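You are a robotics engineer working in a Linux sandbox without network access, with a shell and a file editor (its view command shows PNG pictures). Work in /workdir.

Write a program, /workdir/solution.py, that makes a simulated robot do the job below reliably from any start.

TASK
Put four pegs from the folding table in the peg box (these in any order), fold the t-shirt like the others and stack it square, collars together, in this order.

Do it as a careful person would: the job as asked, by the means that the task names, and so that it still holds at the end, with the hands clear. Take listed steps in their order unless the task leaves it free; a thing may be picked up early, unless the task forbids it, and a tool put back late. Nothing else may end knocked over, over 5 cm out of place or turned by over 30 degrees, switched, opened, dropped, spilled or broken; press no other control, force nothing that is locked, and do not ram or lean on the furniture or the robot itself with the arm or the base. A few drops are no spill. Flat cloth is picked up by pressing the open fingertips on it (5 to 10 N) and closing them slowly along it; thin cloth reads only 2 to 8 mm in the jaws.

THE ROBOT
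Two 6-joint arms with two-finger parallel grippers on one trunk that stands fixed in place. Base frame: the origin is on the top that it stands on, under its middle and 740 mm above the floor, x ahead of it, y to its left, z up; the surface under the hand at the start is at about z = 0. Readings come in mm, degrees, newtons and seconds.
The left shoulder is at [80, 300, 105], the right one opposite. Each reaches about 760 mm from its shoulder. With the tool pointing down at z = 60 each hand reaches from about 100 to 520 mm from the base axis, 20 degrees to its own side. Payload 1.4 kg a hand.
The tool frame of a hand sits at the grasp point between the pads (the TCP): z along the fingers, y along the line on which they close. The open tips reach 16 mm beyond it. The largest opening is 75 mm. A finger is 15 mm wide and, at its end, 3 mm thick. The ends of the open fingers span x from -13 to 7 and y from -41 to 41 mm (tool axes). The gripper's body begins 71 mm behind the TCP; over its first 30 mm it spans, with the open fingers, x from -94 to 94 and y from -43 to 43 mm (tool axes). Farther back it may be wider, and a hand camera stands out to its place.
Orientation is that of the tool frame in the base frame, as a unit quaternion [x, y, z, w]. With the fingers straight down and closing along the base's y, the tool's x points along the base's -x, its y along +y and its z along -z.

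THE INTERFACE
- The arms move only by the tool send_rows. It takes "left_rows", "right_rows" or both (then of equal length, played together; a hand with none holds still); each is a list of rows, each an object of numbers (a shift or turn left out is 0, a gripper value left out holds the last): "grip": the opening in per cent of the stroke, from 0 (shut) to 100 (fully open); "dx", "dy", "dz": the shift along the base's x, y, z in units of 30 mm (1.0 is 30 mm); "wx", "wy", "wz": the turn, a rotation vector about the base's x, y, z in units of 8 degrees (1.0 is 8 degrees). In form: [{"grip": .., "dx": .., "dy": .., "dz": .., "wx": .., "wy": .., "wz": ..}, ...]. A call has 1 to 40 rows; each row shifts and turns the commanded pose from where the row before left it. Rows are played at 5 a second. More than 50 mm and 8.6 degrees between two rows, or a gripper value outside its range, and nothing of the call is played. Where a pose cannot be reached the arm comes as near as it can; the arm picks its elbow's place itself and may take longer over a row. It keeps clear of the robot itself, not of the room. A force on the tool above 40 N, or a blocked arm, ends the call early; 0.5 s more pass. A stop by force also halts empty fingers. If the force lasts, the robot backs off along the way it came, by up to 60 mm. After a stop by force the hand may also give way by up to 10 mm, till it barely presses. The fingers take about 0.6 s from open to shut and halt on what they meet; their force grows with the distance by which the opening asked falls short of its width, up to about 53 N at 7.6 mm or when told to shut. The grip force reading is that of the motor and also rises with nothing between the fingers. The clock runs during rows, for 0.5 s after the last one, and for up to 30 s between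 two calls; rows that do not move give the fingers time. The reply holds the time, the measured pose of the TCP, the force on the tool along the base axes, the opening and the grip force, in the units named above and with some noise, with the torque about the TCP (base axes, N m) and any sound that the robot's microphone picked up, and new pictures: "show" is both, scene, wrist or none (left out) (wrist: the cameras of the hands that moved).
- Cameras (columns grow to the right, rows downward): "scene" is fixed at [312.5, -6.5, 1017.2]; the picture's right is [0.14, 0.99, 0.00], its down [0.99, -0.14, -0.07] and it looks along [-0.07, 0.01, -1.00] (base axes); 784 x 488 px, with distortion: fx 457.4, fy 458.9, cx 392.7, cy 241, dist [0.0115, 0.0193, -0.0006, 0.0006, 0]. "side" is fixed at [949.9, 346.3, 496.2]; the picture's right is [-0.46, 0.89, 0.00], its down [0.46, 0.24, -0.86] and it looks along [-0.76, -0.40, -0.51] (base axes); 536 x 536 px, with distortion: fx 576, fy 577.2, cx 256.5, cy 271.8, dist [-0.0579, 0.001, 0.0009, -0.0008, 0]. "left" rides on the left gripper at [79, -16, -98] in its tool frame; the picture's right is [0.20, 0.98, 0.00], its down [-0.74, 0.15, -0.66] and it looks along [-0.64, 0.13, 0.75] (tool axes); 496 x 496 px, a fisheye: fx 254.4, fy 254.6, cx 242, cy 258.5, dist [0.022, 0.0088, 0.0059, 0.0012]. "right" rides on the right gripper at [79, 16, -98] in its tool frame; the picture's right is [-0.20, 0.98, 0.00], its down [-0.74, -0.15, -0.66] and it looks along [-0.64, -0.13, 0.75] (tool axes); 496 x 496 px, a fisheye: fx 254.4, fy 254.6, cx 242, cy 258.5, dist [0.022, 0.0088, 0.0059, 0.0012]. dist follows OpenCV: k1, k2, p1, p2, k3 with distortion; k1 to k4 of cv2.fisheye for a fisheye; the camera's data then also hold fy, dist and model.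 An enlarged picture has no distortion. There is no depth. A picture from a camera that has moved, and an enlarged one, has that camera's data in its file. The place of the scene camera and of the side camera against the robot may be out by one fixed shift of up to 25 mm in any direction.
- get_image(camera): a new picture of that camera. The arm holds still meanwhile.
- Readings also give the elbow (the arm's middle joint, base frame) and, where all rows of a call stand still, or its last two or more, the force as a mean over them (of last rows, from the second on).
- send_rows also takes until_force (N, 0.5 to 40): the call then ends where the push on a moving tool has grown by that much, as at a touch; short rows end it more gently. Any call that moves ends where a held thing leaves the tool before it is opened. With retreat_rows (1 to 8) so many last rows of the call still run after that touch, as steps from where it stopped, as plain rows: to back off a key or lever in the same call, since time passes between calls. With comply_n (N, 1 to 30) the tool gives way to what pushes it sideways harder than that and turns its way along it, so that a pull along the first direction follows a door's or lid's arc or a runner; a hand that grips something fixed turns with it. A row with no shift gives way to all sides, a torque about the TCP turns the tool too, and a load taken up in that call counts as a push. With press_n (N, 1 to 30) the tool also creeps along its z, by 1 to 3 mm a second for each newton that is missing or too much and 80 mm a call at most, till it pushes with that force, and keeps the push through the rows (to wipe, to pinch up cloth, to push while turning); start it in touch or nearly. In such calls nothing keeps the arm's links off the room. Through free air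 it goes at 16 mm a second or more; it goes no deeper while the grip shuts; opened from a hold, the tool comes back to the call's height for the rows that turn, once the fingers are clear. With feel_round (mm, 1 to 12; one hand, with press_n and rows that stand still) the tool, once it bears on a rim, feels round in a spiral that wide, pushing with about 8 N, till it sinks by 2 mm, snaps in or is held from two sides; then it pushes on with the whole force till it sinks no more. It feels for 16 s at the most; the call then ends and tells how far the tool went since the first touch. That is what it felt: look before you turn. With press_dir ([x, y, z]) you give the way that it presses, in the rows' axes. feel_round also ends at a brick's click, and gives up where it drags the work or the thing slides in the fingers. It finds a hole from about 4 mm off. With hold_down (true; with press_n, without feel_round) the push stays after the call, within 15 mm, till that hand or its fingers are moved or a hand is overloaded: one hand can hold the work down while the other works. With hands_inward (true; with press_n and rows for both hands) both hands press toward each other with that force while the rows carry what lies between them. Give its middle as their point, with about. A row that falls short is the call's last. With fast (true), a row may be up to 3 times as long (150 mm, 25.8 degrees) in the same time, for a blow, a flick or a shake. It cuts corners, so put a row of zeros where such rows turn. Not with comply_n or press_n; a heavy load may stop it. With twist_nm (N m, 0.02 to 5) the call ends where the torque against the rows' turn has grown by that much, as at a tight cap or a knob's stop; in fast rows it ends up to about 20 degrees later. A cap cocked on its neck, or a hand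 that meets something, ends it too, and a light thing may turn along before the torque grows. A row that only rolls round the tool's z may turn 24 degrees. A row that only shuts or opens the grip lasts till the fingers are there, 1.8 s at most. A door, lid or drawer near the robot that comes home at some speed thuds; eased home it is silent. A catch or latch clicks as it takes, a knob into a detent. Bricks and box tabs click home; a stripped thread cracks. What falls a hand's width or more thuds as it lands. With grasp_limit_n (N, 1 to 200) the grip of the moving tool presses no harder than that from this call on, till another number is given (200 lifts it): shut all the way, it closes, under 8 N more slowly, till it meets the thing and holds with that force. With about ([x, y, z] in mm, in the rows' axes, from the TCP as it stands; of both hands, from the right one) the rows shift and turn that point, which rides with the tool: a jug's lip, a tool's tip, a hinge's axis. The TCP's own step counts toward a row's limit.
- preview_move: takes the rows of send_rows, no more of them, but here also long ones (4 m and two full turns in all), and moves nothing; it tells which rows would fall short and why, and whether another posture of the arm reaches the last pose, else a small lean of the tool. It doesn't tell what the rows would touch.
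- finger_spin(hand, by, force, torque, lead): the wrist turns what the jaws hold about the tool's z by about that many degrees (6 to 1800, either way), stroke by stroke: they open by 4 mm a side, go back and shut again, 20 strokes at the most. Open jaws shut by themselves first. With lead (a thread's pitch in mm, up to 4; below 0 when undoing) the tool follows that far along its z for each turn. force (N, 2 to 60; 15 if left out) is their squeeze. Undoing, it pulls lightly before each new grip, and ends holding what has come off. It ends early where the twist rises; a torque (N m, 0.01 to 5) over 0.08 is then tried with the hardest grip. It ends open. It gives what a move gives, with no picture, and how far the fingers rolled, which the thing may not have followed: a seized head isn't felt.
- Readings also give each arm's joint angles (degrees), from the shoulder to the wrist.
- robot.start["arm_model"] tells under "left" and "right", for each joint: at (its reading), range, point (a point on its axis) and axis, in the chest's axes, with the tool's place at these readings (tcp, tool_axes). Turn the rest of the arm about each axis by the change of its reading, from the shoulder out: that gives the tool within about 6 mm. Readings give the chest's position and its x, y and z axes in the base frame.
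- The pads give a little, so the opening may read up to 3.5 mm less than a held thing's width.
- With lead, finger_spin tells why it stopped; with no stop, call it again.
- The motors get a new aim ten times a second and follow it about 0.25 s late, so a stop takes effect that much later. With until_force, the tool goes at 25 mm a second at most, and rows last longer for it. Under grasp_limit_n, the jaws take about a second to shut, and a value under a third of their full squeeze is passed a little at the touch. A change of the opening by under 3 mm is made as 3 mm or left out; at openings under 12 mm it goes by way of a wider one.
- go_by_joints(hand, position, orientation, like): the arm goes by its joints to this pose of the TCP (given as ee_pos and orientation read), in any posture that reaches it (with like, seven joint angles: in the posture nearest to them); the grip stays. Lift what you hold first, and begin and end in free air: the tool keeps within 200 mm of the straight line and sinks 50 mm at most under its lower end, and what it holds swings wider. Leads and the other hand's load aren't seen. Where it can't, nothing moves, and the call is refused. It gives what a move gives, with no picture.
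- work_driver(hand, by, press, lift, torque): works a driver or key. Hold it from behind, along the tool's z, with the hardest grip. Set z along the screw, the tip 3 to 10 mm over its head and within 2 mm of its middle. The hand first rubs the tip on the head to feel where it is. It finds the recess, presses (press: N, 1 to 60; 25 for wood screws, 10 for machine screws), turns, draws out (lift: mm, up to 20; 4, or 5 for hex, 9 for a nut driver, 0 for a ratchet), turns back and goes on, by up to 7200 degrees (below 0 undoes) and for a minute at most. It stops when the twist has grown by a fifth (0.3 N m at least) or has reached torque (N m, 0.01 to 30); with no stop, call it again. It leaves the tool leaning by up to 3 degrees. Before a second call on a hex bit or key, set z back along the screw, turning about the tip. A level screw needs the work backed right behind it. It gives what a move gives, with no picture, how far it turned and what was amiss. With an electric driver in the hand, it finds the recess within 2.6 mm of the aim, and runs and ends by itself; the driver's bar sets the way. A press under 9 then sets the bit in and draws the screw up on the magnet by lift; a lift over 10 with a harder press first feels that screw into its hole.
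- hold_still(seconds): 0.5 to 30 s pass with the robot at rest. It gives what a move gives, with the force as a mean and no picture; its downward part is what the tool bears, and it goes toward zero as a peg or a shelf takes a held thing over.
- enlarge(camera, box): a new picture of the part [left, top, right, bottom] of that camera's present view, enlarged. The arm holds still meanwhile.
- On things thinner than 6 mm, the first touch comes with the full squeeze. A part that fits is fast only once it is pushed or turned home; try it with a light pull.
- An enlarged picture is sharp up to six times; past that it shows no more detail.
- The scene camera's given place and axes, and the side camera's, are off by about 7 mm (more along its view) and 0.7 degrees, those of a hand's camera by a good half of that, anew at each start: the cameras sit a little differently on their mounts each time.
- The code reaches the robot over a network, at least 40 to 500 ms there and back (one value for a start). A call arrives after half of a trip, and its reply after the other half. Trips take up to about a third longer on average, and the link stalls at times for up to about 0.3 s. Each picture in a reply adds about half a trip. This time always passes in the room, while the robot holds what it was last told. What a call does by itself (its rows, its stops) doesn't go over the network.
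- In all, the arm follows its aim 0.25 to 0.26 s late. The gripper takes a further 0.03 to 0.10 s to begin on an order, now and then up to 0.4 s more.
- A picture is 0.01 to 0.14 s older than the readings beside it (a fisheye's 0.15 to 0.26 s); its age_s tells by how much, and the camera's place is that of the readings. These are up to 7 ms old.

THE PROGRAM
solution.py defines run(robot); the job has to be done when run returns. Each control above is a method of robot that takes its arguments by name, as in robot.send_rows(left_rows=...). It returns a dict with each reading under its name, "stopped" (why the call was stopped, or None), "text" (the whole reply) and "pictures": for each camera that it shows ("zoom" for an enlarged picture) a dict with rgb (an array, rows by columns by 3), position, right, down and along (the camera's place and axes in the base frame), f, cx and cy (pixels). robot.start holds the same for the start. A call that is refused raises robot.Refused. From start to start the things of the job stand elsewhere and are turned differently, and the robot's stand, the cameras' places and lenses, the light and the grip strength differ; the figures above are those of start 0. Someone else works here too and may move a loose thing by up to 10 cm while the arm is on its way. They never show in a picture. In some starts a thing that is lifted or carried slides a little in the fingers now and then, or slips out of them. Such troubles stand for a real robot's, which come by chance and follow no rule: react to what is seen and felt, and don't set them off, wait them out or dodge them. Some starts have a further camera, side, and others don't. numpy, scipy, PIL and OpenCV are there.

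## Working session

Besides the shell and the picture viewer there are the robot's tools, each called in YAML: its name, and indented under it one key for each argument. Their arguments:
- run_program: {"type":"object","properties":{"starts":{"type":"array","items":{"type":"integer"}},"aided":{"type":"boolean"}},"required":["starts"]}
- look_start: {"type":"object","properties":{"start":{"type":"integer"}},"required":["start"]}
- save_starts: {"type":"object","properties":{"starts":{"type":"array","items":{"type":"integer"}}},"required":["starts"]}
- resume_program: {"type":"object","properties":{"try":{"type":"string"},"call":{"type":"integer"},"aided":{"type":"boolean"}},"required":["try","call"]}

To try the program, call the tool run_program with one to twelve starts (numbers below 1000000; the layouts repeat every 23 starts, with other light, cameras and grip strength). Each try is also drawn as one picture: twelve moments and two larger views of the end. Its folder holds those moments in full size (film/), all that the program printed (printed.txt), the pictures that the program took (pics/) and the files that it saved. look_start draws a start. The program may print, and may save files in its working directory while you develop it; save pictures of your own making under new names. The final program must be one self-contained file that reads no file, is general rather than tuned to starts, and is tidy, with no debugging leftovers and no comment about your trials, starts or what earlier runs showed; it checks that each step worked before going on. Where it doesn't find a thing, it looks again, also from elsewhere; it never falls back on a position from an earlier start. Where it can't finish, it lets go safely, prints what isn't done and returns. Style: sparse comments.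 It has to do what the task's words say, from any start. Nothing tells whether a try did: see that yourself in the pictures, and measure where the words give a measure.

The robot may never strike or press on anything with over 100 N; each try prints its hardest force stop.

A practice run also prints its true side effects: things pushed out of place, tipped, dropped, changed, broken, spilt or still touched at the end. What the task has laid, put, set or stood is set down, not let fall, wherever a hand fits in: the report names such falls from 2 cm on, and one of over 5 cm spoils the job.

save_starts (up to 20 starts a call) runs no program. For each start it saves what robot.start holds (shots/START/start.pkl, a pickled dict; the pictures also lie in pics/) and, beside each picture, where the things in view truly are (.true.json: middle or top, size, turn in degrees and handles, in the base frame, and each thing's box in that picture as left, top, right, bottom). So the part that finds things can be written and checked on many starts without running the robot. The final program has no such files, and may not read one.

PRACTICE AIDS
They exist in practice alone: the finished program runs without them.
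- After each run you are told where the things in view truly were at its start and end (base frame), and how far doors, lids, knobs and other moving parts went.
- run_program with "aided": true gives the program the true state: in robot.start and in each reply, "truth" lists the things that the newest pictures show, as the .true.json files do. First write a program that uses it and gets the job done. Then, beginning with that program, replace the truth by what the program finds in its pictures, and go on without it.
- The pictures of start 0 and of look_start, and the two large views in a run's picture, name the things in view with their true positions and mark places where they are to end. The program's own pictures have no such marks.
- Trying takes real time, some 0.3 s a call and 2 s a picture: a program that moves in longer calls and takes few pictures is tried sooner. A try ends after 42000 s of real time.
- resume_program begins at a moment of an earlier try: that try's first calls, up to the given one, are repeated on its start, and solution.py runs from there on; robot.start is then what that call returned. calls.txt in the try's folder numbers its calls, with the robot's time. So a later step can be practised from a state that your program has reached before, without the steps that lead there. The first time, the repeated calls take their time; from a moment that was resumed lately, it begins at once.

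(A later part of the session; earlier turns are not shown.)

```bash
cd /workdir; cat src/a_kin.py src/b_rig.py
```

```text
"""Puts the pegs in their box, then spreads, folds and stacks the t-shirt."""
import contextlib
import functools
import itertools
import math

import cv2
import numpy as np
from scipy import interpolate, ndimage, optimize
from scipy.spatial.transform import Rotation as Rot

HANDS = ('left', 'right')
SIDE = {'left': 1.0, 'right': -1.0}
OTHER = {'left': 'right', 'right': 'left'}
UP = np.array([0.0, 0.0, 1.0])
MISREADINGS = (ArithmeticError, LookupError, TypeError, ValueError, cv2.error)


class Failed(Exception):
    """A step that could not be completed."""


def unit(v):
    v = np.asarray(v, float)
    return v / max(np.linalg.norm(v), 1e-9)


def dist(a, b):
    return float(np.linalg.norm(np.asarray(a, float) - np.asarray(b, float)))


def at(p, z):
    return np.array([p[0], p[1], z], float)


def heading(v):
    return math.degrees(math.atan2(v[1], v[0]))


def way(deg):
    return np.array([math.cos(math.radians(deg)), math.sin(math.radians(deg))])


def wrap(deg, period=360.0):
    return (deg + period / 2) % period - period / 2


def rot_z(deg):
    c, s = way(deg)
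    return np.array([[c, -s, 0], [s, c, 0], [0, 0, 1]])


def rot_y(deg):
    c, s = way(deg)
    return np.array([[c, 0, s], [0, 1, 0], [-s, 0, c]])


def rot_x(deg):
    c, s = way(deg)
    return np.array([[1, 0, 0], [0, c, -s], [0, s, c]])


def rotation(vector):
    return cv2.Rodrigues(np.radians(np.asarray(vector, float)))[0]


def turn_between(A, B):
    return Rot.from_matrix(B @ A.T).as_rotvec(degrees=True)


def waypoint(p, z, yaw=0.0, lean=(0.0, 0.0)):
    """[x, y, z, yaw, lean x, lean y]: the jaws close across the yaw, the fingers point along the lean."""
    return np.array([p[0], p[1], z, yaw, lean[0], lean[1]], float)


def raised(w, z):
    return waypoint(w, z, w[3], w[4:])


def moved(w, start, goal):
    """A waypoint that rides along from one pose (centre, heading) to another."""
    spin = rot_z(goal[1] - start[1])[:2, :2]
    return waypoint(goal[0] + spin @ (w[:2] - start[0]), w[2], w[3] + goal[1] - start[1], spin @ w[4:])


def attitude(w):
    toward = heading(w[4:])
    return rot_z(toward) @ rot_y(180 - math.hypot(w[4], w[5])) @ rot_z(toward - w[3])


def tip_drop(w, opening):
    """How far the lowest point of the fingertips lies under the TCP."""
    down = -attitude(w)[2]
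    return 16 * down[2] + 6 * abs(down[0]) + (opening / 2 + 2) * abs(down[1])


def fingertips(w, opening):
    return w[:3] + np.array([(0, opening / 2 + 2, 16), (0, -opening / 2 - 2, 16)]) @ attitude(w).T


class Arm:
    """Kinematics of one arm, with the measured errors of its joints, its camera mount and its place."""
    UPPER, FORE, WRIST, BEND = 264.1, 252.2, 74.1, 13.76
    TOOL = np.array([44.0, 0.0, 166.2])
    LOW = np.array([-148.0, -88, 30, -88, 2, -118])
    HIGH = np.array([173.0, 118, 175, 88, 178, 118])
    GRIPPER = np.array([(-44, 0, -130), *itertools.product((-72, -44, -16), (-22, 22), [-88]), (0, 0, -45), (0, 0, -15),
                        (0, 0, 8), (85, -17, -105), (50, -10, -115)], float)
    FINGERS = np.array([(x, y, z) for z, back, half in ((-20, -33, 9), (-40, -50, 13), (-60, -80, 17)) for x in (7, back) for y in (-half, half)])
    SHELL = np.vstack([FINGERS, list(itertools.product((-94, -67, -40, -12, 15), (-43, 0, 43), (-71, -101))),
                       (79, -16, -98) + 17 * np.vstack([np.eye(3), -np.eye(3)])])
    RADII = np.array([42] * 4 + [47] * 4 + [40] * 7 + [44] * 2 + [35] + [20] * 6 + [16, 14, 10, 19, 10], float)

    def __init__(self, hand):
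        self.side = SIDE[hand]
        self.base = np.array([60.0, 300.0 * self.side])
        self.errors = np.zeros(18)
        self.fence = np.array([2000.0, 2000.0])

    def joints(self, p, R):
        w = p - R @ self.TOOL - at(self.base, 105.0)
        az = math.atan2(w[1], w[0])
        out = np.array([math.cos(az), math.sin(az), 0.0])
        z = R[:, 2]
        pitch = (math.atan2(z @ out, z[2]) + 1) % (2 * math.pi) - 1
        swing = math.asin(max(-1.0, min(1.0, z[1] * out[0] - z[0] * out[1])))
        r = math.hypot(w[0], w[1]) - 20 - self.WRIST * math.sin(pitch)
        h = w[2] - self.WRIST * math.cos(pitch)
        c = max(-1.0, min(1.0, (r * r + h * h - self.UPPER ** 2 - self.FORE ** 2) / (2 * self.UPPER * self.FORE)))
        elbow = math.acos(c)
        q2 = math.degrees(math.atan2(r, h) - math.atan2(self.FORE * math.sin(elbow), self.UPPER + self.FORE * c))
        q3 = math.degrees(elbow) + self.BEND
        x0 = out * math.cos(pitch) - UP * math.sin(pitch)
        roll = math.atan2(-R[:, 1] @ x0, R[:, 0] @ x0)
        return np.array([-self.side * math.degrees(az), q2, q3, math.degrees(pitch) - q2 - q3,
                         90 + self.side * math.degrees(swing), -self.side * math.degrees(roll)])

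    def links(self, q):
        """Upper arm, forearm and wrist link as (up, out) vectors."""
        return np.array([self.UPPER * way(q[1]), self.FORE * way(q[1] + q[2] - self.BEND), self.WRIST * way(sum(q[1:4]))])

    def pose(self, q):
        up, out = self.links(q).sum(0)
        az = -self.side * q[0]
        R = rot_z(az) @ rot_y(sum(q[1:4])) @ rot_x(self.side * (90 - q[4])) @ rot_z(-self.side * q[5])
        return at(self.base + (20 + out) * way(az), 105 + up) + R @ self.TOOL, R

    def slack(self, q):
        """True less read joint angles: fixed offsets, and sag that grows with the lever."""
        levers = np.cumsum((self.links(q)[:, 1] * (1, 1, 1.8))[::-1])[::-1]
        slack = self.errors[:6].copy()
        slack[1:4] += self.errors[6:9] * (levers - (300, 150, 60)) / 300
        return slack

    def true_pose(self, p, R):
        q = self.joints(p, R)
        nominal, true = self.pose(q), self.pose(q + self.slack(q))
        return p + true[0] - nominal[0] + self.errors[15:], true[1] @ nominal[1].T @ R

    def order(self, w):
        """The pose to command so that the tool truly comes to a waypoint."""
        q = self.joints(w[:3] - self.errors[15:], attitude(w))
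        return self.pose(q - self.slack(q - self.slack(q)))

    def margin(self, w):
        q = self.joints(w[:3] - self.errors[15:], attitude(w))
        if q[2] < self.BEND + 1:
            return -99.0
        q = q - self.slack(q)
        return min((q - self.LOW).min(), (self.HIGH - q).min())

    def spheres(self, w):
        """Centres of the balls of RADII that stand for the arm at a waypoint."""
        p, R = self.order(w)
        q = self.joints(p, R)
        elbow, wrist, head = np.cumsum(self.links(q), 0)
        knee, motor = elbow + 60 * way(q[1] + q[2] - 90), way(sum(q[1:4]) - 90)
        up, out = np.array([*np.linspace((0, 0), elbow, 6)[1:5], elbow, elbow, knee, knee, *np.linspace(knee, wrist, 7)[1:],
                            head, head + 30 * motor, head + 58 * motor]).T
        aside = np.r_[[0] * 4, [-22, 22] * 2, [0] * 9]
        arm = np.c_[self.base + np.c_[20 + out, aside] @ rot_z(self.side * q[0])[:2, :2], 105 + up]
        return np.vstack([arm, p + self.GRIPPER * (1, self.side, 1) @ R.T])

    def shell(self, w):
        """Points on the gripper's body and camera."""
        return w[:3] + self.SHELL * (1, self.side, 1) @ attitude(w).T

    def sweep(self, path):
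        """The arm's spheres at the waypoints of a path and between them."""
        path = np.atleast_2d(path)
        halves = np.repeat(path, 2, 0)
        return np.array([self.spheres(self.within(w)) for w in (halves[1:] + halves[:-1]) / 2])

    def off_fence(self, points):
        """The distance from the corner, beyond the table's left end, in which the chair stands."""
        return np.linalg.norm(np.maximum(self.fence - points[..., :2], 0), axis=-1)

    def chair_room(self, spheres):
        return (np.hypot(self.off_fence(spheres), np.maximum(spheres[..., 2] - 350, 0)) - self.RADII).min()

    def room(self, spheres):
        """How far the arm stays off the trunk, its own foot and the chair."""
        def off(place, top):
            return np.hypot(np.linalg.norm(spheres[..., :2] - place, axis=-1), np.maximum(spheres[..., 2] - top, 0)) - self.RADII

        return min(off(0, 900).min() - 20, off(0, 60).min() - 56, off(self.base, 120)[..., -len(self.GRIPPER):].min() - 75,
                   self.chair_room(spheres))

    def radial(self, p):
        return heading(p[:2] - self.base)

    def span(self, p):
        return dist(p[:2], self.base)

    def fitted(self, w, room=3.0):
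        """The waypoint, leaned outward as far as the arm needs; None if out of reach."""
        out = np.r_[0, 0, 0, 0, unit(w[:2] - self.base)]
        for extra in range(0, 130, 3):
            if self.margin(w + extra * out) > room:
                return w + extra * out
        return None

    def within(self, w, room=3.0):
        """The nearest waypoint that the arm can take."""
        w = np.array(w, float)
        for _ in range(25):
            fit = self.fitted(w, room)
            if fit is not None:
                return fit
            w[:3] += 15 * unit(at(self.base + 380 * unit(w[:2] - self.base), 200) - w[:3])
            w[3] += np.clip(self.radial(w) - w[3], -4, 4)
        return w

    def yaws(self, p, closing):
        """The yaws within the wrist's range with which the jaws close along a heading."""
        az = self.radial(p)
        roll = wrap(closing + 90 - az, 180)
        return [az + r for r in (roll, roll - math.copysign(180, roll)) if abs(r) < 112]

    def describe(self, p, R):
        lean = math.degrees(math.acos(max(-1.0, min(1.0, -R[2, 2])))) * unit(R[:2, 2])
        flat = attitude(waypoint(p, 0, 0, lean)).T @ R
        az = self.radial(p)
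        return waypoint(p, p[2], az + wrap(-heading(flat[:, 0]) - az), lean)

    def route(self, start, end, height, drawn_in=False):
        """Up, round the arm's own base and over to above the end; always drawn in where it passes the chair."""
        start, end = raised(start, max(start[2], height)), raised(end, max(end[2], height))
        for shares, widest in ((np.linspace(0, 1, 5), 9999), ((0, 0, 0.5, 1, 1), 270))[drawn_in:]:
            path = [start + t * (end - start) for t in shares]
            for w, t in zip(path[1:4], shares[1:]):
                span = min(self.span(start) + t * (self.span(end) - self.span(start)), widest)
                w[:2] = self.base + span * way(self.radial(start) + t * (self.radial(end) - self.radial(start)))
            gaps = self.off_fence(np.array(path))
            if gaps.min() > 260 or self.chair_room(self.sweep(path[1:4])) > min(30, self.chair_room(self.sweep(path)[[0, -1]])):
                break
        return path


def gaps_between(one, other):
    """The distance between both arms at each moment for which their spheres are given."""
    return (np.linalg.norm(one[..., None, :] - other[..., None, :, :], axis=-1) - Arm.RADII - Arm.RADII[:, None]).min((-1, -2))


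class Rig:
    """Plays paths of true waypoints as rows and keeps track of the commanded poses."""

    def __init__(self, robot):
        self.robot = robot
        self.last = robot.start
        self.arms = {hand: Arm(hand) for hand in HANDS}
        self.aim, self.sent = {}, {}
        self.scene_error, self.grain = np.zeros(6), None
        self.homes = {hand: self.reading(hand) for hand in HANDS}
        for hand in HANDS:
            self.sync(hand)

    def call(self, name, **args):
        reply = getattr(self.robot, name)(**args)
        if 'left_ee_pos' in reply:
            self.last = reply
        return reply

    def reading(self, hand):
        return np.array(self.last[hand + '_ee_pos'], float), Rot.from_quat(self.last[hand + '_orientation']).as_matrix()

    def pos(self, hand):
        return self.arms[hand].true_pose(*self.reading(hand))[0]

    def width(self, hand):
        return float(self.last[hand + '_width'])

    def sync(self, hand, pose=None):
        self.sent[hand] = pose or self.reading(hand)
        self.aim[hand] = self.arms[hand].describe(*self.arms[hand].true_pose(*self.sent[hand]))

    def here(self, hand, z=None, shift=(0.0, 0.0)):
        w = self.aim[hand]
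        return waypoint(w[:2] + shift, w[2] if z is None else z, w[3], w[4:])

    def track(self, paths, speeds):
        """Cuts paths with equally many waypoints into rows; also tells the row at which each leg begins."""
        knots = {h: [self.aim[h]] + [self.arms[h].within(w) for w in np.atleast_2d(p)] for h, p in paths.items()}
        track = {h: [k[0]] for h, k in knots.items()}
        lead, begins = next(iter(paths)), []
        for i, speed in enumerate(np.broadcast_to(speeds, len(knots[lead]) - 1)):
            begins.append(len(track[lead]) - 1)
            limit = (135.0, 23.0) if speed > 230 else (47.0, 8.0)
            count = max(self.steps(k[i], k[i + 1], speed / 5, min(limit[1], max(8.0, speed / 22))) for k in knots.values())
            for j in range(1, count + 1):
                goal = {h: self.arms[h].within(k[i] + (k[i + 1] - k[i]) * j / count, 1.5) for h, k in knots.items()}
                parts = max(self.steps(track[h][-1], goal[h], *limit) for h in knots)
                for h in knots:
                    track[h] += list(np.linspace(track[h][-1], goal[h], parts + 1)[1:])
        return {h: t[1:] for h, t in track.items()}, begins

    @staticmethod
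    def steps(a, b, length, angle):
        turn = max(np.linalg.norm(turn_between(attitude(a), attitude(b))), abs(b[3] - a[3]))
        return max(1, math.ceil(max(dist(a[:3], b[:3]) / length, turn / angle)))

    def rows(self, hand, poses):
        rows = []
        for (p, R), (q, S) in zip([self.sent[hand]] + poses, poses):
            values = np.r_[(q - p) / 30, turn_between(R, S) / 8]
            rows.append(dict(zip(('dx', 'dy', 'dz', 'wx', 'wy', 'wz'), map(float, values))))
        return rows

    def move(self, paths, speed=230.0, opening=None, rest=0, **options):
        """Follows the paths; speed and opening (mm) may be given per leg. Returns whether all rows ran."""
        track, begins = self.track(paths, speed)
        orders = {row: w for row, w in zip(begins, opening if isinstance(opening, list) else [opening]) if w is not None}
        return self.play({h: t + t[-1:] * rest for h, t in track.items()}, orders, **options)

    def play(self, track, orders, **options):
        poses = {h: [self.arms[h].order(w) for w in t] for h, t in track.items()}
        rows = {h: self.rows(h, p) for h, p in poses.items()}
        for hand, (i, opening) in itertools.product(rows, orders.items()):
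            rows[hand][i]['grip'] = float(np.clip(opening / 0.75, 0, 100))
        sizes = np.array([[math.hypot(r['dx'], r['dy'], r['dz']) * 30 / 49.8, math.hypot(r['wx'], r['wy'], r['wz']) * 8 / 8.55]
                          for hand_rows in rows.values() for r in hand_rows])
        if sizes.max() > 1:
            options['fast'] = True
        for first in range(0, len(sizes) // len(rows), 40):
            reply = self.call('send_rows', **{h + '_rows': r[first:first + 40] for h, r in rows.items()}, **options)
            cut_short = bool(reply.get('stopped')) or 'approached as far' in reply.get('text', '')
            for hand in rows:
                last = min(first + 40, len(rows[hand])) - 1
                self.aim[hand], self.sent[hand] = track[hand][last], poses[hand][last]
                if cut_short:
                    self.sync(hand)
            if cut_short:
                return False
        return True

    def jaws(self, hand, opening, **options):
        return self.move({hand: self.here(hand)}, opening=opening, **options)

    def ways(self, goals, height=150.0, low=85.0):
        """(tight, legs) of plans for going to the goals, the best first: high or low, wide or drawn in, together or in turn."""
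        routes = {hand: [] if hand in goals else [(0, None, self.arms[hand].sweep(self.aim[hand]))] for hand in HANDS}
        for drawn_in, z in itertools.product((False, True), (height, low)):
            for hand, goal in goals.items():
                arm = self.arms[hand]
                path = arm.route(self.aim[hand], goal, z, drawn_in) + [goal]
                swept = arm.sweep([self.aim[hand]] + path)
                routes[hand].append((40 * (z < height) + 30 * drawn_in + 4 * max(0, 6 - arm.room(swept)) ** 2, path, swept))
            found = []
            for both in itertools.product(*routes.values()):
                costs, paths, swept = (dict(zip(HANDS, values)) for values in zip(*both))
                plans = [([{h: paths[h] for h in goals}], gaps_between(*swept.values()))]
                for one, other in itertools.permutations(goals, 2):
                    gaps = np.r_[gaps_between(swept[one], swept[other][0]), gaps_between(swept[one][-1], swept[other])]
                    plans.append(([{one: paths[one]}, {other: paths[other]}], gaps))
                found += [(np.sum(np.maximum(36 - gaps, 0) ** 2) + 40 * len(legs) + sum(costs.values()), gaps.min() < 55, legs)
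                          for legs, gaps in plans]
            found.sort(key=lambda option: option[0])
            if found[0][0] < 100:
                break
        beginnings = {}
        for _, tight, legs in found:
            beginnings.setdefault(tuple(map(id, legs[0].values())), (tight, legs))
        return list(beginnings.values())

    def passable(self, legs):
        """Whether the robot lets the arms take these legs, one after the other, from where they are."""
        track = {hand: [] for leg in legs for hand in leg}
        for leg in legs:
            count = len(next(iter(leg.values())))
            for hand, path in track.items():
                path += list(leg.get(hand, (path[-1:] or [self.aim[hand]]) * count))
        rows = {h + '_rows': self.rows(h, [self.arms[h].order(self.arms[h].within(w)) for w in t]) for h, t in track.items()}
        try:
            return 'fall short' not in self.call('preview_move', **rows)['text']
        except self.robot.Refused:
            return False

    def travel(self, goals, height=150.0, **options):
        """Goes over everything on the table to the goals."""
        for attempt in range(5):
            plans = self.ways(goals, height, 85.0 if attempt < 2 else 65.0)
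            open_ways = (legs for tight, legs in plans[attempt // 3:][:16] if not (tight or attempt) or self.passable(legs))
            if all(self.move(paths, speed=430, **options) for paths in next(open_ways, plans[attempt % len(plans)][1])):
                return True
        return False

    def park(self, hands=HANDS):
        goals = {h: waypoint((112, 590 * SIDE[h]), 200, 80 * SIDE[h]) for h in hands}
        goals = {h: w for h, w in goals.items() if dist(self.aim[h][:3], w[:3]) > 25}
        if goals:
            self.travel(goals, rest=1)
        for hand in goals:
            if dist(self.reading(hand)[0], self.sent[hand][0]) > 5:
                self.sync(hand)

    def put_down(self):
        """Lowers whatever a hand still holds, and lets go of it."""
        for hand in HANDS:
            self.sync(hand)
            if 0.4 < self.width(hand) < 20:
                self.move({hand: self.here(hand, 18)}, speed=100, until_force=12)
                self.move({hand: [self.here(hand), self.here(hand, 120)]}, speed=100, opening=[30, None])

    def can_follow(self, paths):
        """Whether the arms, coming from where they are, take these waypoints without meeting the robot or the chair."""
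        if any(self.arms[h].chair_room(self.arms[h].sweep(path)) < 0 for h, path in paths.items()):
            return False
        return self.passable(self.ways({h: path[0] for h, path in paths.items()})[0][1] + [paths])

    def scene_view(self, region=None):
        """A picture of the scene camera, enlarged to a region's corners where those are given."""
        picture = self.robot.start['pictures']['scene']
        if region is not None:
            pixels = View(picture).moved(self.scene_error).pixels(np.c_[region, np.zeros(len(region))])
            size = np.array(picture['rgb'].shape[1::-1]) - 1
            box = np.r_[np.clip(pixels.min(0), 0, size - 80), np.clip(pixels.max(0), 80, size)]
            picture = self.call('enlarge', camera='scene', box=[int(v) for v in box])['pictures']['zoom']
        else:
            picture = self.call('get_image', camera='scene')['pictures']['scene']
        return View(picture).moved(self.scene_error)

    def wrist_view(self, hand):
        picture = self.call('get_image', camera=hand)['pictures'][hand]
        view = View(picture)
        view.hide_gripper(*self.reading(hand), self.width(hand))
        return view.on_arm(self.arms[hand], *self.reading(hand))

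    def peek(self, point, radius, hands=HANDS):
        """A wrist picture of a round patch of the table, from as straight above as an arm can manage."""
        ring = np.array([at(point + radius * way(a), 20) for a in range(0, 360, 30)])
        options = []
        for hand in hands:
            arm, picture = self.arms[hand], self.robot.start['pictures'][hand]
            p, R = self.homes[hand]
            lens = View(picture)
            lens.hide_gripper(p, R, 0)
            az = arm.radial(point)
            for back, z, roll in itertools.product(range(-120, 281, 50), (160, 230, 300), (0, 45, -45, 90, -90)):
                w = arm.fitted(waypoint(point - back * way(az), z, az + roll))
                if w is None or arm.span(point) - back < 210 or dist(w[:2], (0, 0)) < 200:
                    continue
                if arm.off_fence(w) < 260 and arm.chair_room(arm.sweep(w)) < 20:
                    continue
                turn = attitude(w) @ R.T
                view = View(picture, w[:3] + turn @ (lens.place - p), turn @ lens.axes)
                u, v = np.clip(view.pixels(ring), 0, len(lens.clear) - 1).astype(int).T
                missed = np.mean((lens.clear[v, u] == 0) | (np.minimum(u, v) < 8) | (np.maximum(u, v) > len(lens.clear) - 9))
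                options.append((np.sum((ring - view.place) ** 2, 1).max() / view.place[2] ** 1.5 * (1 + 12 * missed), hand, w))
        if not options:
            return None
        _, hand, w = min(options, key=lambda option: option[0])
        self.park([OTHER[hand]])
        self.travel({hand: w}, opening=0, rest=1)
        return anchored(self.wrist_view(hand), *self.grain)
```

```bash
cd /workdir; cat src/f_shirt.py src/g_cloth.py
```

```text
HALF_SHIRT = np.array([(0, 155), (272, 160), (260, 203), (345, 243), (392, 160), (432, 55), (420, 30), (416, 0)], float)
SHIRT = np.vstack([HALF_SHIRT, HALF_SHIRT[-2::-1] * (1, -1)])
SHIRT_LENGTH = 432.0


class Frame:
    """Coordinates along a heading (s) and to the left of it (u)."""

    def __init__(self, origin, head):
        self.origin, self.head = np.array(origin, float), head
        self.axes = np.array([way(head), way(head + 90)])

    def __call__(self, *su):
        return self.origin + np.squeeze(su) @ self.axes

    def of(self, points):
        return (points - self.origin) @ self.axes.T


def cloth_in(view, table, z=4.0):
    """Where a view shows the shirt, where its white print, and where anything at all."""
    rgb, seen = view.plan(z)
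    r, g, b = cv2.split(rgb)
    _, redness, blueness, _ = tints(view, z, table)
    tinged = seen & ((b > 1.2 * r) & (b > 1.05 * g) | (blueness - redness > 1.05) & (blueness > 0.5) & (b > 0.9 * r))
    blue = tinged & table
    if z > PILE_TOP and blue.any():
        blue |= tinged & grown(table, 45) & (b / r > np.median((b / r)[blue]) ** 0.7)
    blue = grown(grown(blue, -2), 2)
    within = ndimage.binary_fill_holes(grown(grown(blue, 20), -20))
    white = grown(grown(seen & within & ~blue & (r < 1.5 * b) & (g > 1.1 * np.median(g[blue] if blue.any() else g)), -2), 2)
    return blue | white, white, seen


def shirt_mask(view, table, z=4.0):
    return ndimage.binary_fill_holes(largest(cloth_in(view, table, z)[0]))


def outline(mask, tolerance=0.0):
    contour = max(cv2.findContours(mask.astype(np.uint8), cv2.RETR_EXTERNAL, cv2.CHAIN_APPROX_NONE)[0], key=len)
    return place_of((cv2.approxPolyDP(contour, tolerance / CELL, True) if tolerance else contour)[:, 0, ::-1])


def depth_in(mask):
    """Distance from the mask's edge, negative outside."""
    inner, outer = (cv2.distanceTransform(m.astype(np.uint8), cv2.DIST_L2, 5) for m in (mask, ~mask))
    return CELL * np.clip(np.where(mask, inner - 0.5, 0.5 - outer), -999, 999)


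def along(corners, step=10.0):
    return np.vstack([np.linspace(a, b, max(2, int(dist(a, b) / step))) for a, b in zip(corners, corners[1:])])


def inward(mask, point):
    points = GRID[mask]
    return unit(points[np.linalg.norm(points - point, axis=1) < 45].mean(0) - point)


def loose_end(mask):
    """The tip of the lobe that sticks out most from a heap, and by how much it does."""
    rim = outline(largest(grown(grown(mask, -12), 12)))
    beyond = -sample(depth_in(grown(grown(mask, -30), 30)), rim)
    return rim[beyond.argmax()], beyond.max()


def farthest(mask, point):
    rim = outline(mask)
    return rim[np.argmax(np.linalg.norm(rim - point, axis=1))]


def find_hem(mask, head, tolerance):
    """Frame in the middle of the hem, expected to head one way, and the hem's corners; None if no hem shows."""
    depth, found = depth_in(mask), []
    for left, right in itertools.permutations(outline(mask, 6), 2):
        half = dist(left, right) / 2
        hem = Frame((left + right) / 2, heading(left - right) - 90)
        if 120 < half < 170 and sample(depth, hem([(70, 0)] * 2))[0] > 40:
            misfit = sample(depth, hem(along([(110, half), (0, half), (0, -half), (110, -half)])))
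            found.append((np.sqrt(np.mean(misfit ** 2)) + 0.12 * abs(half - 153) + 4 * (abs(wrap(hem.head - head)) > 40), hem, left, right))
    best = min(found, key=lambda option: option[0], default=None)
    note('hem', best and (best[0], best[1].origin, best[1].head, dist(*best[2:])))  # dev
    return best[1:] if best and best[0] < tolerance else None


def register(mask, frame, pattern):
    """The frame moved so that a pattern, given in it, fits the outline."""
    depth = depth_in(mask) - CELL / 2
    fit = optimize.least_squares(lambda x: sample(depth, Frame(frame.origin + x[:2] - 100, frame.head + (x[2] - 100) / 3)(pattern)),
                                 np.full(3, 100.0), diff_step=0.01, loss='soft_l1', f_scale=3).x - 100
    return Frame(frame.origin + fit[:2], frame.head + fit[2] / 3)


def body_pattern():
    """The sides and the neck of the spread shirt."""
    pattern = along(np.vstack([SHIRT[-1:], SHIRT]))
    s, u = pattern.T
    return pattern[(s > 60) & ((s < 250) | (np.abs(u) < 120))]


def flaws(mask, hem):
    """How far the outline misses that of the spread shirt: at the body, at the sleeves and at the hem."""
    half = along(np.array([(45, 0), (45, 155), (250, 160), (385, 135), (432, 55), (416, 0)], float))
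    depth, (s, u) = depth_in(mask), hem.of(outline(mask)).T
    body = max(-sample(depth, hem(np.vstack([half, half * (1, -1)]))).min(), -s.min(), s.max() - SHIRT_LENGTH)
    return np.array([body, -sample(depth, hem([(315, 190), (315, -190)])).min(), np.percentile(s[np.abs(u) < 130], 30)])


def edges(mask, frame, stations):
    """The left and the right edge across a frame at stations along it."""
    s, u = frame.of(GRID[mask]).T
    cuts = [u[np.abs(s - station) < 6] for station in stations]
    return np.array([(cut.max(), cut.min()) if len(cut) else (0, 0) for cut in cuts]).T


class Packet:
    """The rectangle that a folded shirt's outline follows, heading for the fold, and how far anything sticks out of it."""

    def __init__(self, mask, head):
        centre, yaw, _, _ = measure_packet(mask)
        frame = Frame(centre, head + wrap(yaw - head, 90))
        for _ in range(2):
            s, u = frame.of(outline(mask)).T
            fold = (s > s.max() - 35) & (np.abs(u) < 60)
            sides = [(side * u > 0) & (s > s.min() + 45) & (s < s.max() - 20) for side in (1, -1)]
            slants = [-np.polyfit(u[fold], s[fold], 1)[0]] + [np.polyfit(s[side], u[side], 1)[0] for side in sides]
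            low = np.array([np.percentile(s[(s < 0) & (np.abs(u) < 70)], 15), np.percentile(u[sides[1]], 35)])
            high = np.array([np.median(s[fold]), np.percentile(u[sides[0]], 65)])
            frame = Frame(frame((low + high) / 2), frame.head + math.degrees(np.mean(slants)))
        self.frame, self.size = frame, high - low + CELL
        self.bulge = (np.abs(frame.of(outline(mask))) - self.size / 2).max()
        self.fill = (mask & filled(rectangle(frame.origin, frame.head, *self.size))).sum() * CELL ** 2 / self.size.prod()
        note('packet', frame, self.size, self.bulge, self.fill, np.degrees(slants))  # dev


JAW = 35.0
WAIT = 3
SPREAD_WIDE = np.array([(320, 160), (90, 160), (50, 250), (0, 250), (0, -250), (50, -250), (90, -160), (320, -160), (320, 160)], float)
TURNS = (0, 20, -20, 40, -40, 65, -65, 90)


class Spoilt(Exception):
    """A move with the cloth went wrong; the shirt has to be looked at anew."""


class Missed(Spoilt):
    """The cloth was not taken hold of, and lies as it did."""


def closing_way(w, toward):
    """The level direction in which the jaws close, on the side of a given direction."""
    line = unit(attitude(w)[:2, 1])
    return line * math.copysign(1, line @ toward)


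class Cloth:
    """Seeing, pinching and laying the shirt. The stage tells how it was laid last, and held by which points."""

    def __init__(self, bench):
        self.bench, self.rig = bench, bench.rig
        self.frame = self.laid = self.choose_frame(bench.pile)[1]
        self.stage, self.held = 'heap', {}
        self.print_shows = False
        self.misses, self.lays_left = 0, 36

    def choose_frame(self, pile):
        """(cost, frame) where the spread shirt lies clear of pile, table edge and trunk, and within reach of both hands."""
        bench, arms = self.bench, self.rig.arms
        room = depth_in(bench.table & ~filled(rectangle(*pile)) & (GRID[..., 0] > 85))
        seen = View(self.rig.robot.start['pictures']['scene']).moved(self.rig.scene_error).plan()[1].astype(np.float32)
        shirt, swept = along(SHIRT, 30), along(np.array([(90, 240), (400, 200), (460, 0), (400, -200), (90, -240)], float), 30)

        def cost(frame):
            excess = [2 * (20 - sample(room, frame(shirt)).min()), -sample(room, frame(swept)).min()]
            for hand, arm in arms.items():
                side = SIDE[hand]
                across = frame(40, -140 * side)
                pole = abs(arm.base @ way(heading(across - arm.base) + 90))
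                excess += [1.5 * (168 - arm.span(frame(5, 146 * side))), 0.4 * (arm.span(across) - 480), 2 * (120 - pole),
                           0.4 * (arm.span(frame(330, -50 * side)) - 540), 0.7 * (arm.span(frame(470, 140 * side)) - 590)]
            unseen = 1 - sample(seen, frame(shirt)).mean()
            return np.sum(np.maximum(excess, 0) ** 2) + 3 * abs(frame.head) + 0.3 * dist(frame.origin, (132, 0)) + 600 * unseen

        frames = [Frame((x, y), head) for x in range(108, 190, 8) for y in range(-90, 61, 10) for head in range(-30, 31, 5)]
        best = min(frames, key=cost)
        note('frame', best.origin, best.head, cost(best))  # dev
        return cost(best), best

    def place(self, shape, holds):
        """The frame near the working frame in which a shape lies clear on the table, and the hands have room at their holds."""
        arms, points = self.rig.arms, np.array([point for _, point in holds], float)
        off_pile, off_edge = depth_in(~filled(rectangle(*self.bench.pile))), depth_in(self.bench.table & (GRID[..., 0] > 85))

        def cost(frame):
            spans = np.array([arms[hand].span(frame(point)) for hand, point in holds])
            excess = np.r_[2 * (20 - sample(off_pile, frame(shape)).min()), 3 * (55 - sample(off_pile, frame(points))),
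                           15 - sample(off_edge, frame(shape)).min(), 1.6 * (32 - sample(off_edge, frame(points))), 2 * (190 - spans), spans - 580]
            return np.sum(np.maximum(excess, 0) ** 2) + 3 * abs(frame.head - self.frame.head) + 0.5 * dist(frame.origin, self.frame.origin)

        shifts = itertools.product(range(-45, 140, 15), range(-140, 61, 20), range(-24, 25, 6))
        best = min((Frame(self.frame(s, u), self.frame.head + turn) for s, u, turn in shifts), key=cost)
        note('place', best, cost(best))  # dev
        return best

    def see(self, z=4.0):
        """The shirt's mask on the table, pieced together from as many pictures as it takes."""
        view = self.bench.look(self.frame([(-30, -300), (-30, 300), (500, 300), (500, -300)]))
        cloth, white, known = np.zeros((3, *GRID.shape[:2]), bool)
        spots = [np.array(spot, float) for spot in SEARCH_SPOTS]
        for attempt in range(10):
            if view is not None:
                shown, pale, seen = cloth_in(view, self.bench.table, z)
                seen = grown(seen, -4)
                cloth |= shown & seen & ~known
                white |= pale & seen & ~known
                known |= seen
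            mask = ndimage.binary_fill_holes(largest(cloth))
            cut = grown(mask, 6) & ~known & self.bench.table
            if mask.sum() > 3000 and (cut.sum() < 15 or attempt > 4):
                self.print_shows = (white & mask).sum() > 100
                note('mask', np.packbits(mask))  # dev
                return mask
            if attempt == 0:
                view = self.rig.scene_view()
            else:
                view = self.rig.peek(GRID[largest(cut)].mean(0) if mask.sum() > 500 and cut.any() else spots.pop(0), 130)
        raise Failed('the t-shirt was not found')

    def footprint(self, mask):
        """A heap's mask less the table that it merely hides from the scene camera."""
        centre = GRID[mask].mean(0)
        behind = heading(centre - self.rig.robot.start['pictures']['scene']['position'][:2])
        for turn in (0, 100, -100, 180):
            if loose_end(mask)[1] >= 24:
                break
            view = self.rig.peek(centre + 110 * way(behind + turn), 110)
            if view is not None:
                shown, _, seen = cloth_in(view, self.bench.table)
                carved = largest(mask & (grown(shown, 2) | ~grown(seen, -4)))
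                mask = ndimage.binary_fill_holes(carved) if carved.sum() > 0.6 * mask.sum() else mask
        return mask

    def pinches(self, hand, p, closing, strictness=0.3, height=None):
        """(cost, waypoint) of the ways to pinch at p, closing as nearly as may be along a heading, best with both fingertips down."""
        height = self.bench.ground(p) if height is None else height
        return [(0.6 * cost + strictness * abs(turn) + 4 * abs(tilt), w - np.r_[15 * attitude(w)[:2, 2], 0, 0, 0, 0])
                for turn, tilt in itertools.product(TURNS, (0, 6, -6, 12, -12))
                for cost, w in self.bench.grips(hand, p, closing + turn, JAW, height, (tilt,))]

    def tip_pinches(self, hand, mask, tip):
        into = inward(mask, tip)
        return self.pinches(hand, tip + (18 + 4 * self.misses) * into, heading(into))

    def hem_pinches(self, hand, mask, corner, other, across):
        """Pinches for a corner of the hem, closing across the hem or along it."""
        hem = Frame(corner, heading(other - corner))
        side = np.sign(hem.of(GRID[mask])[:, 1].mean())
        s, u = hem.of(outline(mask)).T * [[1], [side]]
        start = s[(u > 8) & (u < 30)].min(initial=10)
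        edge = u[np.abs(s - start - 30) < 10].min(initial=10)
        spot = hem(start + 19 + 3 * across, side * (edge + 9 + 4 * (across + self.misses)))
        return self.pinches(hand, spot, hem.head + 90 * across, 0.8)

    def shortlist(self, hand, options, onward, lead):
        """(cost, path, spheres) of a hand's cheapest pinches that differ and that keep the arm clear."""
        arm, kept, attitudes = self.rig.arms[hand], [], []
        for cost, w in sorted(options, key=lambda option: option[0]):
            R = attitude(w)
            if len(kept) < 30 and all(np.sum(R * other) < 1 + 2 * math.cos(math.radians(9)) for other in attitudes):
                attitudes.append(R)
                path = [raised(w, w[2] + 55), w] + onward(hand, w)
                spheres = arm.sweep(path + [raised(path[-1], path[-1][2] + 55)])
                tips, (low, high) = fingertips(w, JAW)[:, :2], self.bench.limits
                room = min(arm.room(spheres), (tips - low).min(), (high - tips).min(),
                           self.bench.headroom(hand, w, JAW), self.bench.headroom(hand, path[-1], 26))
                spheres[:2 * lead] = spheres[2 * lead]
                kept += [(cost + 3 * max(0, 8 + 4 * self.misses - room), path, spheres)] if room > -3 else []
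        return kept

    def choose(self, options, onward=lambda hand, w: [], early=None):
        """The paths, from above the pinch on, of the best pinches that the hands can make together; else None.
        An early hand goes first, and waits for the other at its waypoint WAIT."""
        def cost(both):
            gap = gaps_between(both[0][2], both[1][2]).min() if len(both) > 1 else 99
            return sum(option[0] for option in both) + 0.7 * max(0, 32 - gap) + 3 * max(0, 16 - gap) + 6 * max(0, 4 - gap)

        def possible(paths):
            courses = {h: [p[0], raised(p[1], p[1][2] - 14), *p[1:], raised(p[-1], p[-1][2] + 30)] for h, p in paths.items()}
            if early:
                alone = courses[early][:WAIT + 2]
                courses[early][:WAIT + 2] = alone[-1:] * len(alone)
                return self.rig.can_follow({early: alone}) and self.rig.can_follow(courses)
            return self.rig.can_follow(courses)

        self.rig.park([hand for hand in HANDS if early or hand not in options])
        lists = [self.shortlist(hand, found, onward, WAIT * (hand == early)) for hand, found in options.items()]
        ranked, refused = [(cost(both), both) for both in itertools.product(*lists)], []
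        for _ in range(min(14, len(ranked))):
            _, both = min(ranked, key=lambda r: r[0] + 12 * sum(option is other for option in r[1] for other in refused))
            ranked = [r for r in ranked if r[1] is not both]
            paths = {hand: option[1] for hand, option in zip(options, both)}
            note('try', cost(both), [option[0] for option in both])  # dev
            if possible(paths):
                return paths
            refused += both
        return None

    def press_and_close(self, grips, creep, effort):
        rig, jaw = self.rig, JAW + 6 * effort
        depths = {h: np.interp(rig.arms[h].span(w), (180, 400, 600), (6, 11, 17)) * (1 + 0.3 * effort) for h, w in grips.items()}
        if not rig.move({h: [raised(w, w[2] + 24), raised(w, w[2] - depths[h])] for h, w in grips.items()}, [150, 62], opening=jaw):
            return False
        lacking = {h: np.clip(depths[h] - 1 - (rig.pos(h)[2] - rig.aim[h][2]), 0, 8) for h in grips}
        note('lacking', effort, lacking, {h: rig.pos(h) - w[:3] for h, w in grips.items()})  # dev
        rows = {h: [rig.here(h, rig.aim[h][2] - lacking[h] + wiggle, share * creep[h] if creep else (0, 0))
                    for share, wiggle in ((0, -1.2), (0.3, 0), (0.55, -1.2), (0.8, 0), (1, -1.2))] for h in grips}
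        return rig.play(rows, {1: 0.77 * jaw, 2: 0.55 * jaw, 3: 12, 4: 0})

    def pinch(self, paths, creep=None):
        """Presses the open fingertips on the cloth and closes them slowly, shifting by creep meanwhile; an empty hand tries harder."""
        rig = self.rig
        note('pinch', {hand: path[1] for hand, path in paths.items()})  # dev
        if not rig.travel({hand: path[0] for hand, path in paths.items()}, opening=JAW):
            self.miss('the arms did not get to the cloth')
        for effort in range(3):
            empty = {hand: path[1] for hand, path in paths.items() if not (effort and self.holding([hand]))}
            if not self.press_and_close(empty, creep, effort):
                break
            if self.holding(paths):
                self.stage, self.misses = 'heap', 0
                return
        self.let_go(paths)
        self.miss('a pinch came up empty')

    def miss(self, why):
        self.misses = min(self.misses + 1, 3)
        raise Missed(why)

    def holding(self, hands):
        return all(0.4 < self.rig.width(hand) < 20 for hand in hands)

    def let_go(self, hands, shifts=None, speed=20):
        rig, shifts = self.rig, shifts or dict.fromkeys(hands, (0, 0))
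        rig.move({h: [rig.here(h, rig.aim[h][2] + rise, shifts[h]) for rise in (0, 20, 55)] for h in hands},
                 speed=[speed, 60, 200], opening=[26, None, None])

    def carry(self, paths, speed=230.0, **options):
        """Moves the held cloth; after a slip or a stop one hand lays it out."""
        if self.rig.move(paths, speed, **options) and self.holding(paths):
            return
        note('carry failed', self.rig.last['text'][:200])  # dev
        held = [hand for hand in paths if self.holding([hand])]
        for hand in paths:
            if hand not in held[:1]:
                self.let_go([hand])
                self.rig.park([hand])
        if held:
            self.set_down(held[0])
        raise Spoilt('the cloth slipped or the arm was stopped')

    def set_down(self, hand):
        self.draw_out(hand, hand, 'rough')

    def over(self, hand, p, z, yaw=None):
        az = self.rig.arms[hand].radial(p)
        return waypoint(p, z, az if yaw is None else az + np.clip(yaw - az, -95, 95))

    def draw_out(self, hand, side, stage):
        """Lifts the shirt clear and lays it out long, with the held point toward a side."""
        rig = self.rig
        start, end = np.array([(55, -190), (345, 235)] if hand == side else [(345, -220), (95, 210)]) * (1, SIDE[side])
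        line = rectangle((start + end) / 2, heading(end - start), 320, 130)
        start, end = self.place(along(line[[0, 1, 2, 3, 0]], 40), [(hand, end), (side, end), (OTHER[side], start)])([start, end])
        here = rig.aim[hand]
        rig.move({hand: [raised(here, max(here[2], 130)), self.over(hand, (here[:2] * 3 + start) / 4, max(here[2], 400)),
                         self.over(hand, start, 560)]}, 320)
        if self.holding([hand]):
            rig.move({hand: [self.over(hand, start, 520), self.over(hand, end + 0.06 * (start - end), 50), self.over(hand, end, 24)]},
                     [230, 230, 110])
        if self.holding([hand]):
            self.stage, self.held = stage, {side: end}
        self.let_go([hand])

    def lay_line(self, mask, tip, side, stage='line'):
        options = {hand: self.tip_pinches(hand, mask, tip) for hand in HANDS}
        for hand in sorted(HANDS, key=lambda h: min((cost for cost, _ in options[h]), default=999)):
            paths = self.choose({hand: options[hand]})
            if paths:
                self.pinch(paths)
                return self.draw_out(hand, side, stage)
        self.stage = 'heap'
        raise Spoilt('the tip is out of reach')

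    def lay_pair(self, mask, tips, stage):
        """Hangs the shirt taut from two tips and lays it toward the trunk."""
        rig, frame = self.rig, self.frame
        drop, step, widest, near = (410, 12, 300, 25) if stage == 'hem' else (345, 24, 480, 0)
        across = stage == 'hem' and self.stage != 'hem'
        if stage != 'hem':
            frame = self.place(along(SPREAD_WIDE, 40), [(h, (s, u * SIDE[h])) for h in HANDS for s, u in ((0, 235), (295, 135))])
        turn = wrap(frame.head + 90 - heading(tips['left'] - tips['right']))

        def holding_out(hand, w, gap, s, z):
            return self.over(hand, frame(s, SIDE[hand] * gap / 2), z, w[3] + turn)

        options = {hand: self.hem_pinches(hand, mask, tips[hand], tips[OTHER[hand]], across) if stage == 'hem'
                   else self.tip_pinches(hand, mask, tips[hand]) for hand in HANDS}
        paths = self.choose(options, lambda hand, w: [raised(w, 120), holding_out(hand, w, widest - 10, 290, drop + 60),
                                                      holding_out(hand, w, widest - 10, near + 25, 70)]) or self.choose(options)
        if paths is None:
            side = min(HANDS, key=lambda hand: np.abs(self.frame.of(tips[hand]) - (200, 0)).max())
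            return self.lay_line(mask, tips[side], side)
        middle = GRID[mask].mean(0)
        self.pinch(paths, {h: (JAW / 2 - 2) * closing_way(p[1], middle - p[1][:2]) for h, p in paths.items()} if across else None)
        grips = dict(rig.aim)
        gap, sweep = dist(grips['left'][:2], grips['right'][:2]) - 10, 20 * across

        def both(s, z):
            return {h: holding_out(h, grips[h], gap, s, z) for h in HANDS}

        def fits(s, z):
            spheres = {h: rig.arms[h].sweep(w) for h, w in both(s, z).items()}
            return gaps_between(*spheres.values()).min() > 8 and all(
                rig.arms[h].fitted(w) is not None and rig.arms[h].room(spheres[h]) > 4 for h, w in both(s, z).items())

        self.carry({h: [rig.here(h, 120), both(290, drop + 60)[h]] for h in HANDS}, 300)
        slack = gap - dist(rig.pos('left'), rig.pos('right'))
        while gap + step < widest:
            gap += step
            self.carry(both(290, drop + 60))
            lag = gap - dist(rig.pos('left'), rig.pos('right')) - slack
            note('stretch', gap, lag, slack)  # dev
            if lag > 7:
                gap -= lag
                break
        near = next((s for s in range(near, 120, 5) if fits(s, 22) and fits(s - sweep, 22)), near + 40)
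        far = next((s for s in range(near + drop + 90, 200, -5) if fits(s, drop + 25)), 200)
        note('lay', gap, near, far)  # dev
        stations = (far, drop + 25), (near + 45, 50), (near, 22)
        self.carry({h: [both(*station)[h] for station in stations] for h in HANDS}, [260, 230, 110])
        self.let_go(HANDS, {h: (-sweep, 0 if across else 14 * SIDE[h]) @ frame.axes for h in HANDS}, 34 + sweep / 2)
        self.stage, self.held, self.laid = stage, {h: w[:2] for h, w in both(near, 0).items()}, frame

    def held_tip(self, mask, side, away):
        """The tip of the outline by which the shirt was held on a side."""
        rim = outline(mask)
        offsets = np.linalg.norm(rim - self.held[side], axis=1)
        close = rim[offsets < offsets.min() + 35]
        return close[np.argmax(np.linalg.norm(close - away, axis=1))]

    def open_further(self, mask):
        """One step from a heap by way of a line, the diagonal and the sleeves to a shirt laid by its hem."""
        if self.stage == 'heap':
            mask = self.footprint(mask)
            tip, lobe = loose_end(mask)
            note('lobe', tip, lobe)  # dev
            return self.lay_line(mask, tip, 'right', 'line' if lobe >= 17 else 'rough')
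        if self.stage in ('rough', 'line'):
            side, = self.held
            tip = farthest(mask, self.held[side])
            if self.stage == 'rough':
                return self.lay_line(mask, tip, OTHER[side])
            return self.lay_pair(mask, {side: self.held_tip(mask, side, tip), OTHER[side]: tip}, 'diagonal')
        hem = find_hem(mask, self.laid.head + 180, 9)
        if hem:
            lead = (hem[1] - hem[2]) @ self.frame.axes[1]
            swap = self.print_shows if abs(lead) < 130 else lead < 0
            return self.lay_pair(mask, dict(zip(HANDS, hem[:0:-1] if swap else hem[1:])), 'hem')
        rim = outline(mask)
        tip = rim[np.argmax(self.laid.of(rim)[:, 0])]
        side = max(HANDS, key=lambda hand: dist(self.held[hand], tip))
        if self.stage == 'sleeves':
            return self.lay_line(mask, tip, OTHER[side])
        if self.print_shows:
            return self.lay_line(mask, tip, side)
        return self.lay_pair(mask, {side: self.held_tip(mask, side, tip), OTHER[side]: tip}, 'sleeves')

    def spread(self):
        """Opens the shirt out on its front, with the collar away from the trunk. Returns its mask and hem frame."""
        repeats = 0
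        while self.lays_left:
            self.lays_left -= 1
            mask = self.see()
            note('stage', self.stage, self.print_shows)  # dev
            with contextlib.suppress(Spoilt):
                if self.stage != 'hem':
                    self.open_further(mask)
                    continue
                if not self.print_shows:
                    fit = register(mask, self.frame, body_pattern())
                    note('open', flaws(mask, fit), fit.origin, fit.head)  # dev
                    limits = np.array([18, 12, 16]) + repeats * np.array([3, 15, 12])
                    if (flaws(mask, fit) < limits).all() and dist(fit.origin, self.frame.origin) < 60 and abs(fit.head - self.frame.head) < 25:
                        return mask, fit
                    repeats += 1
                    hem = find_hem(mask, self.frame.head, 12.5)
                    if hem and abs(wrap(hem[0].head - self.frame.head)) < 30 and repeats % 3:
                        self.lay_pair(mask, dict(zip(HANDS, hem[1:])), 'hem')
                        continue
                corner = self.held_tip(mask, 'left' if self.print_shows else 'right', self.frame(200, 0))
                self.lay_line(mask, corner, 'right')
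        raise Failed('the t-shirt could not be spread out')
```

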